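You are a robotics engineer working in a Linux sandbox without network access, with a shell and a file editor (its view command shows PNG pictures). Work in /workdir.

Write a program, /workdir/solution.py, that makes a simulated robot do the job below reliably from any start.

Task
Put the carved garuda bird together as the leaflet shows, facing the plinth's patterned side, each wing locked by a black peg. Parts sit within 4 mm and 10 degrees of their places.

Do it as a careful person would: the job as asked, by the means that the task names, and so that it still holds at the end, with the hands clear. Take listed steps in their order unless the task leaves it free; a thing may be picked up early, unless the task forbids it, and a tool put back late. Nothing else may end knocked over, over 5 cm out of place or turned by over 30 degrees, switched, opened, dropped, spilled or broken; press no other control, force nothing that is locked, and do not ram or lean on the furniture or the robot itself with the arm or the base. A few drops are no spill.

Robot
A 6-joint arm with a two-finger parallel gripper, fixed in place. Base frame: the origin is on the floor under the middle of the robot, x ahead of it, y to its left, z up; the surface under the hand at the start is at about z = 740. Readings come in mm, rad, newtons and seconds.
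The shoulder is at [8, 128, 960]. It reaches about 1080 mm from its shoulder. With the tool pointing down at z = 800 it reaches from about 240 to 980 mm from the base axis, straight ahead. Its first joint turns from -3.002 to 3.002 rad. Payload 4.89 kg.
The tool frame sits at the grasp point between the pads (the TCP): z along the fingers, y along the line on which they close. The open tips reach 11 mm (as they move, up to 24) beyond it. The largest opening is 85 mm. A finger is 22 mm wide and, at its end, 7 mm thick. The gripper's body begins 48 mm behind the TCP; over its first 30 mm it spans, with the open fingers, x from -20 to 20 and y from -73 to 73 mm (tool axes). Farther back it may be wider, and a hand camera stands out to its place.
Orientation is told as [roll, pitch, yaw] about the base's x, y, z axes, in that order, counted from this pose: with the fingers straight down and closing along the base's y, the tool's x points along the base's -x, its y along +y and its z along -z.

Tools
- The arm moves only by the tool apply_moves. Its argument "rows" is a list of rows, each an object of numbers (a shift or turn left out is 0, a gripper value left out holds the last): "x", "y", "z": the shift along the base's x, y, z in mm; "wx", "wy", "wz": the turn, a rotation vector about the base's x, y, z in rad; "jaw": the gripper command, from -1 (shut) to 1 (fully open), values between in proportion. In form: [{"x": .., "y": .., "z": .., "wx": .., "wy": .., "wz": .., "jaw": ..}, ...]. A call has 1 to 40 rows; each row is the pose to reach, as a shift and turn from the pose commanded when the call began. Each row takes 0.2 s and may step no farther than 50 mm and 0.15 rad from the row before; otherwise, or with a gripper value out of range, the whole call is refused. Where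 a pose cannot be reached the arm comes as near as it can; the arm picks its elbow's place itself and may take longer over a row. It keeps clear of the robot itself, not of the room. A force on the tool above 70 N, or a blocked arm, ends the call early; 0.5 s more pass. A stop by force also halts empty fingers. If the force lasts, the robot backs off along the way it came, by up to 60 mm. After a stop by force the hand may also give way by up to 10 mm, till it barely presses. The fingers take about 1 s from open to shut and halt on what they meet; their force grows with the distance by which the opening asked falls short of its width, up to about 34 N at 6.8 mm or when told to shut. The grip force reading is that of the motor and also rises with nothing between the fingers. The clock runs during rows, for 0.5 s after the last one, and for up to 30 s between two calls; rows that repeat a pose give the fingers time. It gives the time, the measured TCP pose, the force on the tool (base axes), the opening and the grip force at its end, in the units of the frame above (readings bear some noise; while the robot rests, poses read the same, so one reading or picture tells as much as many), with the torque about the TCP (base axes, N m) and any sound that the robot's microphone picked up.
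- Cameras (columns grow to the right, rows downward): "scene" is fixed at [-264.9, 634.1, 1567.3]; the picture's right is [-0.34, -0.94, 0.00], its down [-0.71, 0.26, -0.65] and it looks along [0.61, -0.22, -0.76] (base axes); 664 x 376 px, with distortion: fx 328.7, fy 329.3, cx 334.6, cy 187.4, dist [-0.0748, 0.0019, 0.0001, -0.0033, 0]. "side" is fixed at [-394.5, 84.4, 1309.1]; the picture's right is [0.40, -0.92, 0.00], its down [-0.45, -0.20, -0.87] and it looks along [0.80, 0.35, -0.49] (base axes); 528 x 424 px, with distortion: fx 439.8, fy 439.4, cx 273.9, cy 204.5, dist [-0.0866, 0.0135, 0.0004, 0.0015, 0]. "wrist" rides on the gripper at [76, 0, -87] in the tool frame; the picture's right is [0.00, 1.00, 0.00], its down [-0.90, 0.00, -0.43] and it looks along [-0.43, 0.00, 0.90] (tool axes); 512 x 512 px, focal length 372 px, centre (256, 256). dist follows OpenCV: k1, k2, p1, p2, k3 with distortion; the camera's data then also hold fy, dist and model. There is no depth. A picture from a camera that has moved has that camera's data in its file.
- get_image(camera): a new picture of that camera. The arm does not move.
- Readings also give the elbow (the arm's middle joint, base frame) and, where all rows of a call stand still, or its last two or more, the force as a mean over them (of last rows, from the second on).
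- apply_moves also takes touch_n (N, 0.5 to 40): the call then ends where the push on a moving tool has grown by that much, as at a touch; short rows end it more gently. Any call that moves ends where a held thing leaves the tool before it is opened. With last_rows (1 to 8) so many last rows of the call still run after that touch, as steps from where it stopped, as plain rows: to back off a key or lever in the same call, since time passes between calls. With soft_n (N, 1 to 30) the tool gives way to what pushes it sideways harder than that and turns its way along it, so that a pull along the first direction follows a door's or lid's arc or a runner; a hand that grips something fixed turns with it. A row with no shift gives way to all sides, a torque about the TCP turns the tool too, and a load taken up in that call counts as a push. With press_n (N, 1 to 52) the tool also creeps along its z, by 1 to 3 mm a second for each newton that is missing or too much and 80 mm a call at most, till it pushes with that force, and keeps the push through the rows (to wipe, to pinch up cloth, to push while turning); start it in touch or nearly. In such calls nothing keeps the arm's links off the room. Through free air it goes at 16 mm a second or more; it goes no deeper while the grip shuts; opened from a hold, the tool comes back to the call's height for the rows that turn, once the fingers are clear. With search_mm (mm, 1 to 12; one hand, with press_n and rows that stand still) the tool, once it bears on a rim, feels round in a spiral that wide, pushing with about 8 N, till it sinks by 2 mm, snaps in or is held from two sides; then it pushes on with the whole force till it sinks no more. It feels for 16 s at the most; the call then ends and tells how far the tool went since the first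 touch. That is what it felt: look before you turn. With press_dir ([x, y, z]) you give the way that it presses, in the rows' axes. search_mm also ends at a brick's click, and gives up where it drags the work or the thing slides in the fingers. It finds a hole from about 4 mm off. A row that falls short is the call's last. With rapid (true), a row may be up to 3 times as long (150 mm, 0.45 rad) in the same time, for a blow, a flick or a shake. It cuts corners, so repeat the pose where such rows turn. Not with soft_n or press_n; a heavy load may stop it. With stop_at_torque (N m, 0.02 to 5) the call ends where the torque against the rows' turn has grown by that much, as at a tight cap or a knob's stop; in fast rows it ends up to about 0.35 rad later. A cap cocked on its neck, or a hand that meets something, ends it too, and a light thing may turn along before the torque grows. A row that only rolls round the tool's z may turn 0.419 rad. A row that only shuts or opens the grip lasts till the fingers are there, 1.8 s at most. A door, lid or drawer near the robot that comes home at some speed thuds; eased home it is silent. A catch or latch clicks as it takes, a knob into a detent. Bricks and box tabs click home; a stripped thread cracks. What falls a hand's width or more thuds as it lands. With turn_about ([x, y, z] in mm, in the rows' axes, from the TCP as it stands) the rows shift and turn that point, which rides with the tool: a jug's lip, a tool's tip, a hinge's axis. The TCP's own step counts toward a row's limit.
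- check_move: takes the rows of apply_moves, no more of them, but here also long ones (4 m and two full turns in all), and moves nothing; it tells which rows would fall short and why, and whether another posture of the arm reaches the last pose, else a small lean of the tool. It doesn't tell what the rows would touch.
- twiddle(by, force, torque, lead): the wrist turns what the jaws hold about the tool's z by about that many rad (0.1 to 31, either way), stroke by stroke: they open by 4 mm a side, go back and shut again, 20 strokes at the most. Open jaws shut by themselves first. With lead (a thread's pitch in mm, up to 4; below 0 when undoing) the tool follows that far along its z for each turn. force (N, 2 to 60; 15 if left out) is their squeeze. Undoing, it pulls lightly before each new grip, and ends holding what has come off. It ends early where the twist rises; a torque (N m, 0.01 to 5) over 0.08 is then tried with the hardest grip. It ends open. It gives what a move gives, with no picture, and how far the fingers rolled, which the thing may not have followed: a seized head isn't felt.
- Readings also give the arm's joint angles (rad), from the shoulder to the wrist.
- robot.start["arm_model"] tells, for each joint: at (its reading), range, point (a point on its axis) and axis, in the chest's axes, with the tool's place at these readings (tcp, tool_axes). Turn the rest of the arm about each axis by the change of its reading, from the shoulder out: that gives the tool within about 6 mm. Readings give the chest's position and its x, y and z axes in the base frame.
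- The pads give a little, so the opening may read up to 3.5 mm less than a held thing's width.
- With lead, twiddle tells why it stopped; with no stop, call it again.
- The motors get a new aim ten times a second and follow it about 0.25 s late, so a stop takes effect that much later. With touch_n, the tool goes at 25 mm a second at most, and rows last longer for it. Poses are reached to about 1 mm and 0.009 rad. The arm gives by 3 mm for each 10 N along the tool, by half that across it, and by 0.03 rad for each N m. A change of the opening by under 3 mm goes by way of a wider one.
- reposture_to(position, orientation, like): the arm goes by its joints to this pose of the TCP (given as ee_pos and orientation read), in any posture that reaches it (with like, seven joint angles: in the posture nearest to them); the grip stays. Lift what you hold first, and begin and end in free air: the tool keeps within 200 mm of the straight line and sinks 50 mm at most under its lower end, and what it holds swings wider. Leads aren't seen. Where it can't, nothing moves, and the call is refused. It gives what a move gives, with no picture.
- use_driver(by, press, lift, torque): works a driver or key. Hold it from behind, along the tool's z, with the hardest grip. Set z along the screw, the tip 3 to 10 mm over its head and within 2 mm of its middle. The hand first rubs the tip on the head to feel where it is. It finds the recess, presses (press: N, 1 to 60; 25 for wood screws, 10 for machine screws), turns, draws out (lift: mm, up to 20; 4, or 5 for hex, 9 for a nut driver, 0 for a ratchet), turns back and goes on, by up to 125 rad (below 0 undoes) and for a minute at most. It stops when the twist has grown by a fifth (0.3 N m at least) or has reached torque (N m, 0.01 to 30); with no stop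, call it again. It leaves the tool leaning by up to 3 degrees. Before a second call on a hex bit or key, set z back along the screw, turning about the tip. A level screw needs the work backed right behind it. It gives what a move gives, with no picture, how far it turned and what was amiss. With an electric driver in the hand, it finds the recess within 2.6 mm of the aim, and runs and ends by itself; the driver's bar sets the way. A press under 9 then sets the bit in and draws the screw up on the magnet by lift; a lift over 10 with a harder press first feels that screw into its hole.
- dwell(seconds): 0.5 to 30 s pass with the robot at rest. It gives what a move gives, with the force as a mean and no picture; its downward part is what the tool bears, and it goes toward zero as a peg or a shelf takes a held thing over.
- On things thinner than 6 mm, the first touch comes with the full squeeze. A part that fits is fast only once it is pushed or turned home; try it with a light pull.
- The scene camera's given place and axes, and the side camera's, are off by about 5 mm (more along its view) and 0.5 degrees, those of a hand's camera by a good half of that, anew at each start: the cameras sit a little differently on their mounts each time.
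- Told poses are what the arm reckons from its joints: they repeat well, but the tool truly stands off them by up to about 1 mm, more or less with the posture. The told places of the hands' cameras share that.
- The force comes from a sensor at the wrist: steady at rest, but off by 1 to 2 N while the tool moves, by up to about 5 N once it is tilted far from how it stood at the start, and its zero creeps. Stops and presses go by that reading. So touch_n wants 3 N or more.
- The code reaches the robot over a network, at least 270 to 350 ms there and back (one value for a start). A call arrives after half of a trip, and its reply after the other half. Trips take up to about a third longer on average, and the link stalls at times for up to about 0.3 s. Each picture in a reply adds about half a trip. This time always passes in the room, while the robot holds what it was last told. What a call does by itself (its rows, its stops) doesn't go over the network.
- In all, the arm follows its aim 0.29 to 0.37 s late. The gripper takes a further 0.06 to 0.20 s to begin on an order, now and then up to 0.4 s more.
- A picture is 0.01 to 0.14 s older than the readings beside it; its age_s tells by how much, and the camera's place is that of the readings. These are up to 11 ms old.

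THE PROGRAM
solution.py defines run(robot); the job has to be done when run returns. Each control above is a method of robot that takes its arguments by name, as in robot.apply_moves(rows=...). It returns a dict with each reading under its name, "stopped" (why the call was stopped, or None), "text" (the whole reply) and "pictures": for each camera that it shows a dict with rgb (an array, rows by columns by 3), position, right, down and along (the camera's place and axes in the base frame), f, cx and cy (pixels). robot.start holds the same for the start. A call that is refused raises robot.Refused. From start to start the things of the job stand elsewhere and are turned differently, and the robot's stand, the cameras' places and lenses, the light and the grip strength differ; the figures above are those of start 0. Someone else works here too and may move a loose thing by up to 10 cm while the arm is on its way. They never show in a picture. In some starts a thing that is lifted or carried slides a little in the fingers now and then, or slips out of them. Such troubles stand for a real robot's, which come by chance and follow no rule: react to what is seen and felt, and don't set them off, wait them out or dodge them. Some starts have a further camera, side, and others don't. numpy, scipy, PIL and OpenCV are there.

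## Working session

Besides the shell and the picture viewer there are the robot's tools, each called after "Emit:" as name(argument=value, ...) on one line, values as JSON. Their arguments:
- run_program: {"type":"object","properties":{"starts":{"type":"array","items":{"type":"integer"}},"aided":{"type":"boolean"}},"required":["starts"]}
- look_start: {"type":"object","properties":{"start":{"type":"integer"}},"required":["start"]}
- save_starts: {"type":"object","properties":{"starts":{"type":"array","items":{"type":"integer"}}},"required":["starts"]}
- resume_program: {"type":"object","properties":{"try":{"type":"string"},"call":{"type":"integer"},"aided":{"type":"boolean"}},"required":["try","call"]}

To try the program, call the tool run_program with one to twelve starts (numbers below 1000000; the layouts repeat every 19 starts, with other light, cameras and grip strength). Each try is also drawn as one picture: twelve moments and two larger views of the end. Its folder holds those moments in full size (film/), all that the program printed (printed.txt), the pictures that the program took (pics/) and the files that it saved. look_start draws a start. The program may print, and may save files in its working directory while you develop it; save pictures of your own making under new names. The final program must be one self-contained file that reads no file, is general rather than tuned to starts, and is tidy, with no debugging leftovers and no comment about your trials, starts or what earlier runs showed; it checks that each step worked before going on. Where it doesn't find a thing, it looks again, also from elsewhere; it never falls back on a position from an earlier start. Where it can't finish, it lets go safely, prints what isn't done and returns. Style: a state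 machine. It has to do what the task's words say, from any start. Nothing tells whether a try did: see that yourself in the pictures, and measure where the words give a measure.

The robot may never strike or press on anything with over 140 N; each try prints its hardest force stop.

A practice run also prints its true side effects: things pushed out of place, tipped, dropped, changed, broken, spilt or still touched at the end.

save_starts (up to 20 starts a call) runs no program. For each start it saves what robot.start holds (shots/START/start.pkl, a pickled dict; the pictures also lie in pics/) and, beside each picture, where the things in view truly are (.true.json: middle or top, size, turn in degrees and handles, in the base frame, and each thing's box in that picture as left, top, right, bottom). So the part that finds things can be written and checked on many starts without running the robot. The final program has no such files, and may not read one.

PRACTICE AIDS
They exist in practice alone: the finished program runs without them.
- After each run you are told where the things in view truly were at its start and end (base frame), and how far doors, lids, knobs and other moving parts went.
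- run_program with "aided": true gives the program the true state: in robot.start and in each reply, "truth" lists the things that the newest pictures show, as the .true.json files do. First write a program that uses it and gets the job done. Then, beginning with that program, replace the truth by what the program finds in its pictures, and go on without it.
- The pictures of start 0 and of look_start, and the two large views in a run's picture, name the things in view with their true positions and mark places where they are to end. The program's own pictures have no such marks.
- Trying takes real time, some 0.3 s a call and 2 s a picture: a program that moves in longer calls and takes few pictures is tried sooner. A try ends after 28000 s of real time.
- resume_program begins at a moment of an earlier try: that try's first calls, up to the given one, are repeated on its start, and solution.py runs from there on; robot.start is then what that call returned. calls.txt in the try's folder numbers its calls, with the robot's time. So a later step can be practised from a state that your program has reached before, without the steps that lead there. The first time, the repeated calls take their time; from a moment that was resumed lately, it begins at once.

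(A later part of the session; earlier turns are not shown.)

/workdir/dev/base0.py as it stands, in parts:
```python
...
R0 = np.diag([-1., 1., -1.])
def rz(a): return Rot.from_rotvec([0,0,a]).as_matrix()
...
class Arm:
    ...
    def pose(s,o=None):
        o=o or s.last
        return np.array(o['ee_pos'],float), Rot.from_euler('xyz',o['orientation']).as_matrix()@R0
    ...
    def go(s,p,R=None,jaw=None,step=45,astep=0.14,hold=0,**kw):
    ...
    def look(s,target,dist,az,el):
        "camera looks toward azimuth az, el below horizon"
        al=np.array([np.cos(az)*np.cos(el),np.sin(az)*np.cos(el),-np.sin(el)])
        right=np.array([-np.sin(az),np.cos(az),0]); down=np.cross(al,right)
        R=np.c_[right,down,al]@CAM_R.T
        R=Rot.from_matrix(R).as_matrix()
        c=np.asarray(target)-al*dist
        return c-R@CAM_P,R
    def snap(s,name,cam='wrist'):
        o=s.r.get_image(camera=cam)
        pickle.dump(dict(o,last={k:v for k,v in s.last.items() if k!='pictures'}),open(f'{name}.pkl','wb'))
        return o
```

Emit:
run_program(starts=[4], aided=true)

```text
start 4: the program ran to its end; ended at 23 s after 19 calls; force stops 0; side effects: none; picture: runs/002_start4/film.png
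truly, at the start (base frame, mm): bird plinth middle [370.0, 517.0, 754.0], turned -9.0 degrees; carved bird body middle [287.0, 373.0, 768.0], turned 66.0 degrees; bird leg middle [-17.0, 601.0, 780.0], turned 170.0 degrees; carved wing middle [637.0, 501.0, 793.0], turned -179.0 degrees; black locking peg middle [-85.0, 650.0, 746.0], turned -109.0 degrees; bird leg middle [32.0, 372.0, 780.0], turned -16.0 degrees; carved wing middle [738.0, 408.0, 793.0], turned 1.0 degrees; black locking peg middle [-18.0, 439.0, 746.0], turned -76.0 degrees; fan-shaped tail middle [589.0, 400.0, 807.0], turned 1.0 degrees; bird neck middle [178.0, 359.0, 768.0], turned -53.0 degrees; beaked bird head middle [396.0, 324.0, 756.0], turned 63.0 degrees; red crest middle [185.0, 453.0, 773.0], turned -27.0 degrees; leg holder middle [137.0, 525.0, 751.0], turned -27.0 degrees; bird leaflet middle [365.0, 714.0, 873.0], turned -23.0 degrees
truly, at the end (base frame, mm): bird plinth middle [370.0, 517.0, 754.0], turned -9.0 degrees; carved bird body middle [287.0, 373.0, 768.0], turned 66.0 degrees; bird leg middle [-17.0, 601.0, 780.0], turned 170.0 degrees; carved wing middle [637.0, 501.0, 793.0], turned -179.0 degrees; black locking peg middle [-85.0, 650.0, 746.0], turned -109.0 degrees; bird leg middle [32.0, 372.0, 780.0], turned -16.0 degrees; carved wing middle [738.0, 408.0, 793.0], turned 1.0 degrees; black locking peg middle [-18.0, 439.0, 746.0], turned -76.0 degrees; fan-shaped tail middle [589.0, 400.0, 807.0], turned 1.0 degrees; bird neck middle [178.0, 359.0, 768.0], turned -53.0 degrees; beaked bird head middle [396.0, 324.0, 756.0], turned 63.0 degrees; red crest middle [185.0, 453.0, 773.0], turned -27.0 degrees; bird leaflet middle [365.0, 714.0, 873.0], turned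 -23.0 degrees; wing holder middle [678.0, 452.0, 753.0], turned 1.0 degrees; leg holder middle [137.0, 525.0, 751.0], turned -27.0 degrees
0, 'tilt': 0, 'foot_top_z': [740.0, 762.0]}, {'name': 'bird leaflet', 'centre': [365.0, 714.0, 873.0], 'size': [420.0, 193.0, 265.0], 'yaw': -23.0, 'tilt': 0, 'foot_top_z': [740.0, 1005.0]}]
{'stopped': None, 'text': "clock: 2.7\nee_pos: [199.6, 449.7, 1050.1]\norientation: [0.007, 0.0, 1.173]\nforce: [0.4, 0.0, 0.0]\nwrist_torque: [-0.01, 0.05, -0.01]\nwidth: 85.2\ngrip_force: 0.1\njoint angles: [0.977, -0.072, 0.0, 1.878, 1.806, 1.564, -0.194]\nelbow: [37.1, -21.0, 1384.0]\njoints allow a turn about the tool's z of: [3.142, -2.793]\nchest position: [-0.1, 0.0, 960.0]\nchest axes: [[1.0, 0.0, 0.0], [0.0, 1.0, 0.0], [0.0, 0.0, 1.0]]", 'clock': 2.7, 'ee_pos': [199.6, 449.7, 1050.1], 'orientation': [0.007, 0.0, 1.173], 'force': [0.4, 0.0, 0.0], 'wrist_torque': [-0.01, 0.05, -0.01], 'width': 85.2, 'grip_force': 0.1, 'joint angles': [0.977, -0.072, 0.0, 1.878, 1.806, 1.564, -0.194], 'elbow': [37.1, -21.0, 1384.0], "joints allow a turn about the tool's z of": [3.142, -2.793], 'chest position': [-0.1, 0.0, 960.0], 'chest axes': [[1.0, 0.0, 0.0], [0.0, 1.0, 0.0], [0.0, 0.0, 1.0]]} []
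[ 219.43541942  729.37399159 1014.62021829] [ 219.2  728.8 1015.2] 5.1 1.1822679042816162 1.0414402484893799 ['stopped', 'text', 'taken', 'truth', 'pictures']
[ 348.3060989   674.6716336  1014.62021829] [ 348.6  674.4 1014.4] 7.5 1.036550521850586 0.7113993167877197 ['stopped', 'text', 'taken', 'truth', 'pictures']
[ 477.17677839  619.96927562 1014.62021829] [ 477.2  620.  1014.8] 9.7 0.8219685554504395 0.7343556880950928 ['stopped', 'text', 'taken', 'truth', 'pictures']
[462.13362994 584.52983876 944.62021829] [462.9 584.6 944.8] 11.6 0.7066483497619629 0.9002325534820557 ['stopped', 'text', 'taken', 'truth', 'pictures']
[333.26295046 639.23219675 944.62021829] [333.5 639.2 944.3] 13.8 0.9790685176849365 0.6701431274414062 ['stopped', 'text', 'taken', 'truth', 'pictures']
[204.39227097 693.93455473 944.62021829] [204.4 693.9 944.8] 16.1 0.6257774829864502 0.6383833885192871 ['stopped', 'text', 'taken', 'truth', 'pictures']
[189.34912253 658.49511788 874.62021829] [189.  658.4 875. ] 18.0 0.6326706409454346 0.8418936729431152 ['stopped', 'text', 'taken', 'truth', 'pictures']
[318.21980201 603.79275989 874.62021829] [318.4 603.5 874.2] 20.2 0.9493968486785889 0.7427985668182373 ['stopped', 'text', 'taken', 'truth', 'pictures']
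[447.09048149 549.0904019  874.62021829] [447.4 548.7 874.9] 22.5 0.7389822006225586 0.6316425800323486 ['stopped', 'text', 'taken', 'truth', 'pictures']
taken
```

```bash
cd /workdir && ls -R runs/002_start4 | head -70; head -c 600 runs/002_start4/printed.txt; cat runs/002_start4/calls.txt | head -5; python3 -c "
import pickle,numpy as np,cv2,glob
ims=[pickle.load(open(glob.glob(f'runs/002_start4/**/leaf{i}.pkl',recursive=True)[0],'rb'))['pictures']['wrist']['rgb'][::-1,::-1,::-1] for i in range(9)]
cv2.imwrite('tmp/leaf.png',np.vstack([np.hstack(ims[0:3]),np.hstack(ims[3:6][::-1]),np.hstack(ims[6:9])]))
"
```

```text
runs/002_start4:
calls.txt
film
film.png
leaf0.pkl
leaf1.pkl
leaf2.pkl
leaf3.pkl
leaf4.pkl
leaf5.pkl
leaf6.pkl
leaf7.pkl
leaf8.pkl
pics
printed.txt
solution.py

runs/002_start4/film:
00_0s.png
01_0s.png
02_5s.png
03_5s.png
04_5s.png
05_12s.png
06_12s.png
07_18s.png
08_18s.png
09_18s.png
10_23s.png
11_23s.png

runs/002_start4/pics:
000_scene.json
000_scene.png
000_side.json
000_side.png
000_wrist.json
000_wrist.png
004_wrist.json
004_wrist.png
006_wrist.json
006_wrist.png
008_wrist.json
008_wrist.png
011_wrist.json
011_wrist.png
013_wrist.json
013_wrist.png
015_wrist.json
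015_wrist.png
018_wrist.json
018_wrist.png
020_wrist.json
020_wrist.png
022_wrist.json
022_wrist.png
/workdir/runs/002_start4 2 ['Refused', 'start']
[{'name': 'bird plinth', 'centre': [370.0, 517.0, 754.0], 'size': [170.0, 120.0, 28.0], 'yaw': -9.0, 'tilt': 0, 'foot_top_z': [740.0, 768.0]}, {'name': 'carved bird body', 'centre': [287.0, 373.0, 768.0], 'size': [56.0, 92.0, 56.0], 'yaw': 66.0, 'tilt': 0, 'foot_top_z': [740.0, 796.0]}, {'name': 'bird leg', 'centre': [-17.0, 601.0, 780.0], 'size': [22.0, 40.0, 81.0], 'yaw': 170.0, 'tilt': 0, 'foot_top_z': [740.0, 821.0]}, {'name': 'carved wing', 'centre': [637.0, 501.0, 793.0], 'size': [127.0, 12.0, 98.0], 'yaw': -179.0, 'tilt': 0, 'foot_top_z': 1 2.7 s apply_moves
2 5.1 s apply_moves
3 5.4 s get_image
4 7.5 s apply_moves
5 7.8 s get_image
```

View /workdir/tmp/leaf.png

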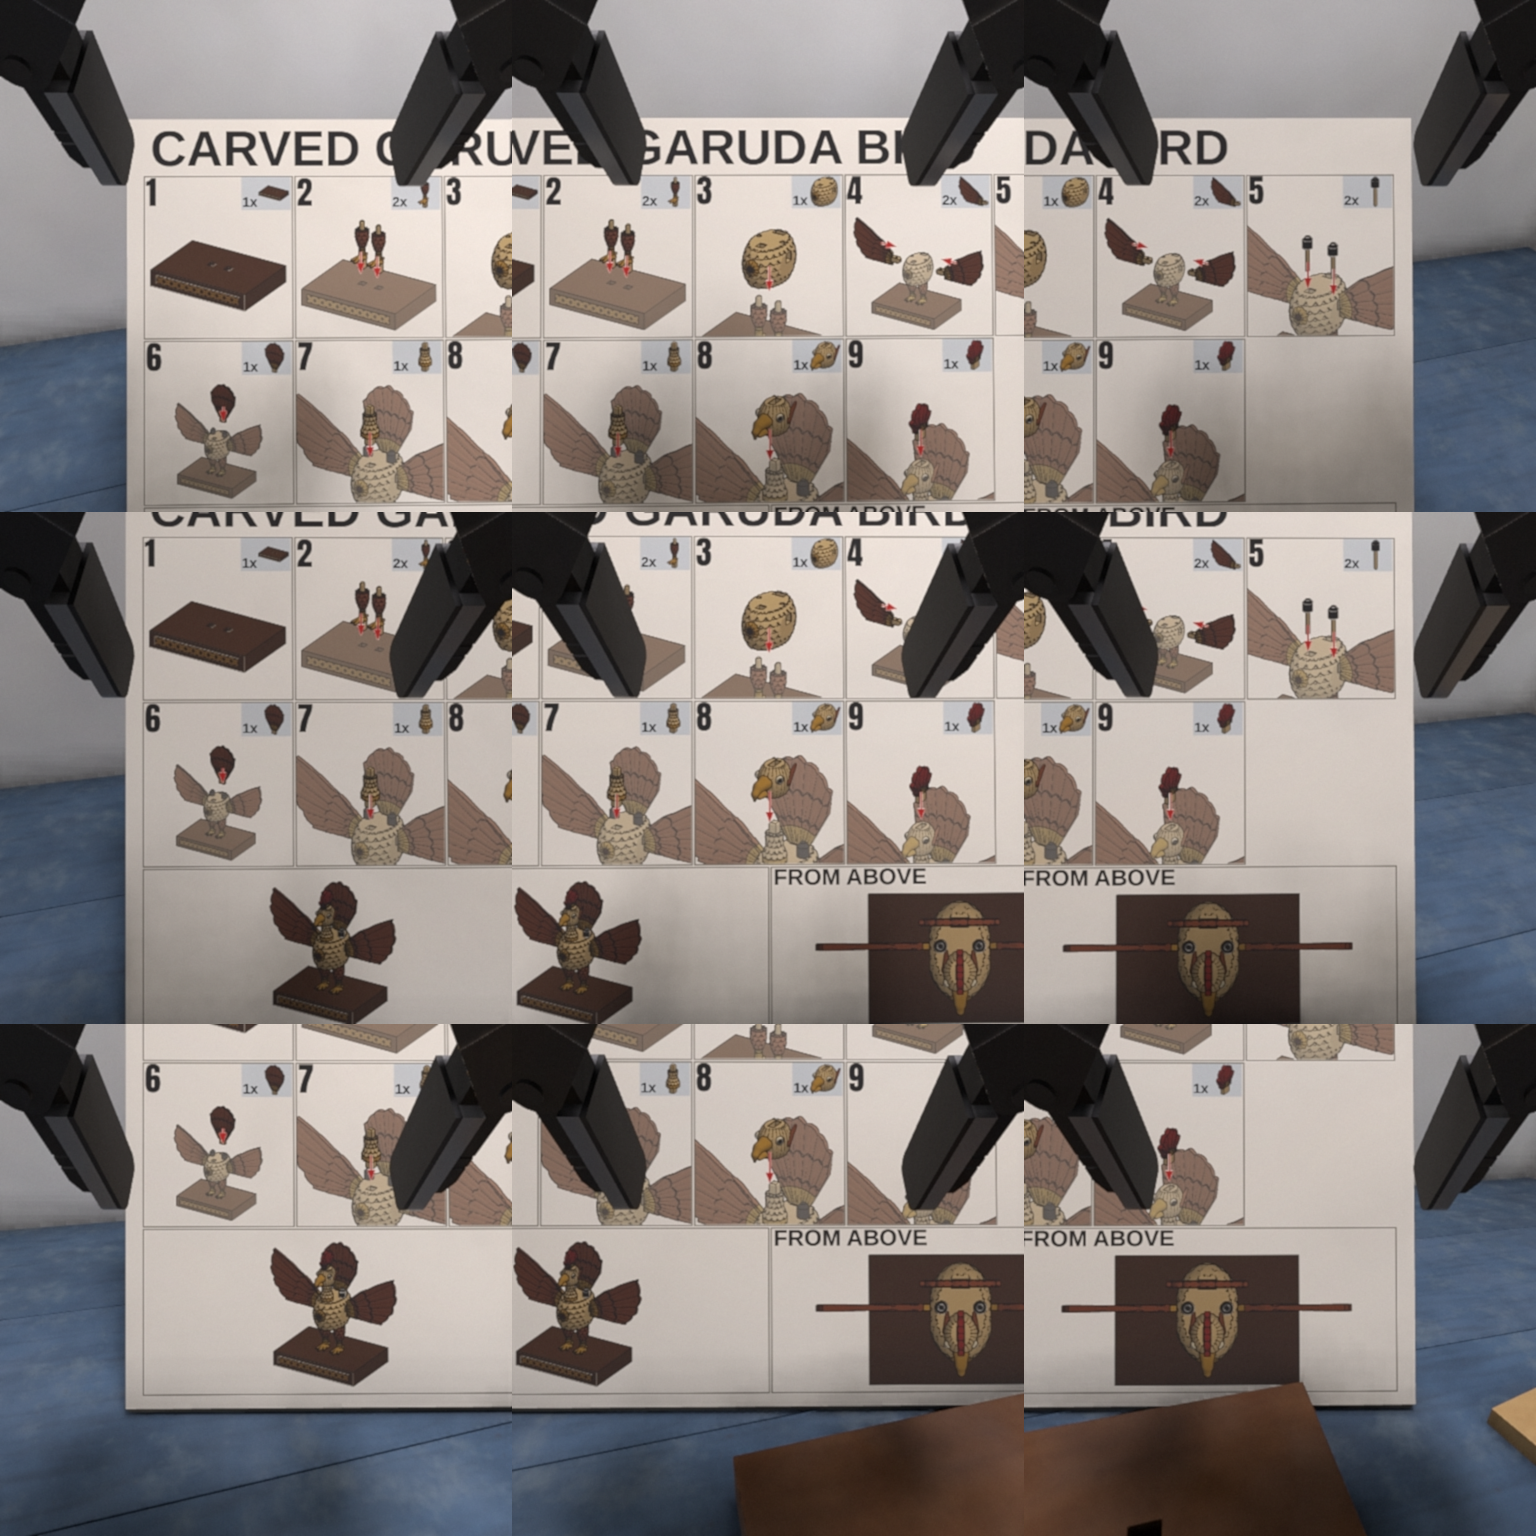

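```bash
cd /workdir && cat dev/base0.py - > solution.py <<'EOF'
def run(robot):
    a=Arm(robot)
    T=robot.start['truth']
    for k,t in enumerate(T):
        if t['name'] in('bird leaflet','leg holder','wing holder'): continue
        if k in (4,5): continue
        c=np.array(t['centre']); yaw=np.radians(t['yaw'])
        j1=np.arctan2(c[1],c[0])-0.2
        big=t['name'] in('carved wing','fan-shaped tail','bird plinth')
        azs=sorted([(yaw+i*np.pi/2-j1+np.pi)%(2*np.pi)-np.pi+j1 for i in range(4)])
        if k%2: azs=azs[::-1]
        for az in azs:
            if abs(az-j1)>2.7: continue
            for el in (88,60,33):
                if t['name']=='bird plinth' and el<80 and np.sin(az)<-0.5: continue
                d=200 if big else 165
                p,R=a.look(c,d,az,np.radians(el))
                if el==88:
                    a.go([a.p[0],a.p[1],1000],rz(Rot.from_matrix(a.R@R0).as_euler('xyz')[2])@R0)
                    y0=a.last['joint angles'][0]-a.last['joint angles'][6]
                    a.go([(a.p[0]+p[0])/2,(a.p[1]+p[1])/2,1000],rz((y0+az)/2)@R0)
                    a.go([p[0],p[1],1000],rz(az)@R0)
                a.go(p,R,hold=1)
                a.snap(f'p{k}_{int(round(np.degrees(az-yaw)))%360}_{el}')
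                print(k,t['name'],az,el,np.round(a.pose()[0]-p,1),a.last['joint angles'])
EOF
```

```text
(no output)
```

Emit:
run_program(starts=[4], aided=true)

```text
start 4: the program ran to its end; ended at 441 s after 293 calls; force stops 2, the hardest at 70 N; side effects: none; picture: runs/003_start4/film.png
truly, at the start (base frame, mm): bird plinth middle [370.0, 517.0, 754.0], turned -9.0 degrees; carved bird body middle [287.0, 373.0, 768.0], turned 66.0 degrees; bird leg middle [-17.0, 601.0, 780.0], turned 170.0 degrees; carved wing middle [637.0, 501.0, 793.0], turned -179.0 degrees; black locking peg middle [-85.0, 650.0, 746.0], turned -109.0 degrees; bird leg middle [32.0, 372.0, 780.0], turned -16.0 degrees; carved wing middle [738.0, 408.0, 793.0], turned 1.0 degrees; black locking peg middle [-18.0, 439.0, 746.0], turned -76.0 degrees; fan-shaped tail middle [589.0, 400.0, 807.0], turned 1.0 degrees; bird neck middle [178.0, 359.0, 768.0], turned -53.0 degrees; beaked bird head middle [396.0, 324.0, 756.0], turned 63.0 degrees; red crest middle [185.0, 453.0, 773.0], turned -27.0 degrees; leg holder middle [137.0, 525.0, 751.0], turned -27.0 degrees; bird leaflet middle [365.0, 714.0, 873.0], turned -23.0 degrees
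truly, at the end (base frame, mm): bird plinth middle [370.0, 517.0, 754.0], turned -9.0 degrees; carved bird body middle [290.0, 374.0, 768.0], turned 66.0 degrees; bird leg middle [-17.0, 601.0, 780.0], turned 170.0 degrees; carved wing middle [637.0, 501.0, 793.0], turned -179.0 degrees; black locking peg middle [-85.0, 650.0, 746.0], turned -109.0 degrees; bird leg middle [32.0, 372.0, 780.0], turned -16.0 degrees; carved wing middle [738.0, 408.0, 793.0], turned 1.0 degrees; black locking peg middle [-18.0, 439.0, 746.0], turned -76.0 degrees; fan-shaped tail middle [589.0, 400.0, 807.0], turned 1.0 degrees; bird neck middle [178.0, 359.0, 768.0], turned -53.0 degrees; beaked bird head middle [396.0, 324.0, 756.0], turned 63.0 degrees; red crest middle [185.0, 453.0, 773.0], turned -27.0 degrees; leg holder middle [137.0, 525.0, 751.0], turned -27.0 degrees; bird leaflet middle [365.0, 714.0, 873.0], turned -23.0 degrees
e is now the measured one
9 bird neck -0.9250245035569946 88 [  4.2   2.9 -59.9] [0.724, 0.236, 0.0, 2.58, 2.831, 1.461, 1.651]
9 bird neck -0.9250245035569946 60 [0.  0.  0.2] [0.941, 0.061, 0.0, 2.423, 2.457, 1.646, 1.864]
9 bird neck -0.9250245035569946 33 [0.3 0.3 0.3] [1.236, 0.293, 0.0, 2.164, 2.124, 2.016, 2.239]
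10 beaked bird head -2.0420352248333655 88 [-0.   0.6  0.8] [0.258, 0.222, 0.0, 2.567, 3.065, 1.269, 2.337]
10 beaked bird head -2.0420352248333655 60 [ 0.4  0.3 -0.1] [0.497, 0.281, 0.0, 2.169, 2.375, 1.611, 2.539]
10 beaked bird head -2.0420352248333655 33 [ 0.2 -0.1  0.8] [0.628, 0.539, 0.0, 1.749, 1.784, 1.806, 2.733]
10 beaked bird head -0.4712388980384689 88 [0.3 0.4 0.3] [0.279, 0.363, 0.0, 2.054, 2.107, 1.3, 0.703]
10 beaked bird head -0.4712388980384689 60 [-0.1 -0.5  0.6] [0.515, 0.258, 0.0, 2.244, 2.543, 1.644, 0.981]
10 beaked bird head -0.4712388980384689 33 [-0.   0.3  0. ] [0.798, 0.377, 0.0, 2.323, 2.875, 2.098, 1.22]
10 beaked bird head 1.0995574287564276 88 [0.7 0.7 0.5] [0.609, 0.475, 0.0, 1.854, 1.962, 1.765, -0.459]
10 beaked bird head 1.0995574287564276 60 [0.4 0.5 0.6] [0.452, 0.241, 0.0, 2.283, 2.594, 1.525, -0.648]
10 beaked bird head 1.0995574287564276 33 [ 0.6 -0.1  0. ] [0.188, 0.297, 0.0, 2.646, 3.311, 1.148, -0.833]
10 beaked bird head 2.670353755551324 88 [-0.3  0.3  0.7] [0.731, 0.325, 0.0, 2.325, 2.81, 1.95, -1.974]
10 beaked bird head 2.670353755551324 60 [-0.1  0.2  0.7] [0.44, 0.258, 0.0, 2.21, 2.421, 1.503, -2.236]
10 beaked bird head 2.670353755551324 33 [ 0.2 -0.1  0.5] [0.236, 0.401, 0.0, 2.005, 1.972, 1.216, -2.513]
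11 red crest 2.670353755551324 88 [0.2 0.4 0. ] [1.281, 0.344, 0.0, 2.11, 2.382, 1.974, -1.381]
11 red crest 2.670353755551324 60 [ 0.4  0.1 -0. ] [0.969, 0.215, 0.0, 2.222, 2.435, 1.491, -1.707]
11 red crest 2.670353755551324 33 [-0.1  0.1 -0.2] [0.675, 0.258, 0.0, 2.232, 2.25, 1.072, -2.054]
11 red crest 1.0995574287564278 88 [ 0.2 -0.2 -0.5] [1.033, 0.457, 0.0, 1.813, 1.859, 1.604, -0.066]
11 red crest 1.0995574287564278 60 [-0.1  0.3 -0.2] [1.012, 0.211, 0.0, 2.26, 2.548, 1.569, -0.093]
11 red crest 1.0995574287564278 33 [-0.3  0.3  0. ] [0.972, 0.297, 0.0, 2.635, 3.478, 1.51, -0.113]
11 red crest -0.47123889803846897 88 [-0.1 -0.   0. ] [0.738, 0.237, 0.0, 2.236, 2.321, 1.192, 1.178]
11 red crest -0.47123889803846897 60 [ 0.3  0.4 -0.2] [1.056, 0.239, 0.0, 2.189, 2.424, 1.653, 1.524]
11 red crest -0.47123889803846897 33 [-0.1  0.8  0.1] [1.337, 0.387, 0.0, 2.07, 2.313, 2.103, 1.848]
```

```bash
cd /workdir && grep -A1 STOP runs/003_start4/printed.txt; cat > dev/mont.py <<'EOF'
import pickle,numpy as np,cv2,glob,sys
def mont(ims,n):
    ims=list(ims)
    h=max(i.shape[0] for i in ims); w=max(i.shape[1] for i in ims)
    ims=[cv2.copyMakeBorder(i,0,h-i.shape[0],0,w-i.shape[1],0) for i in ims]
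    while len(ims)%n: ims.append(ims[0]*0)
    return np.vstack([np.hstack(ims[i:i+n]) for i in range(0,len(ims),n)])
if __name__=='__main__':
    k=sys.argv[1]; h=int(sys.argv[2]); ims=[]
    for el in (88,60,33):
        for az in (0,90,180,270):
            try: im=pickle.load(open(f'runs/003_start4/p{k}_{az}_{el}.pkl','rb'))['pictures']['wrist']['rgb'][::-1,::-1,::-1]
            except Exception: im=np.zeros((512,512,3),np.uint8)
            im=cv2.resize(im[256-h:256+h,256-h:256+h],(400,400),interpolation=cv2.INTER_CUBIC)
            cv2.putText(im,f'{az} {el}',(5,20),0,.6,(0,255,0),1); ims.append(im)
    cv2.imwrite(f'tmp/p{k}.png',mont(ims,4))
EOF
python3 dev/mont.py 0 256; python3 dev/mont.py 1 120;python3 dev/mont.py 2 100;python3 dev/mont.py 3 170;python3 dev/mont.py 6 170;python3 dev/mont.py 7 70;python3 dev/mont.py 8 130;python3 dev/mont.py 9 70;python3 dev/mont.py 10 80;python3 dev/mont.py 11 70
```

```text
STOP stopped in row 5: the force on the tool passed its limit at 70 N (the readings are from after the stop); the commanded pose is now the measured one
9 bird neck 0.6457718232379017 88 [-13.3 -39.4 -31.6] [0.665, 0.195, 0.0, 2.374, 2.224, 1.353, -1.511]
--
STOP stopped in row 5: the force on the tool passed its limit at 70 N (the readings are from after the stop); the commanded pose is now the measured one
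9 bird neck -0.9250245035569946 88 [  4.2   2.9 -59.9] [0.724, 0.236, 0.0, 2.58, 2.831, 1.461, 1.651]
```

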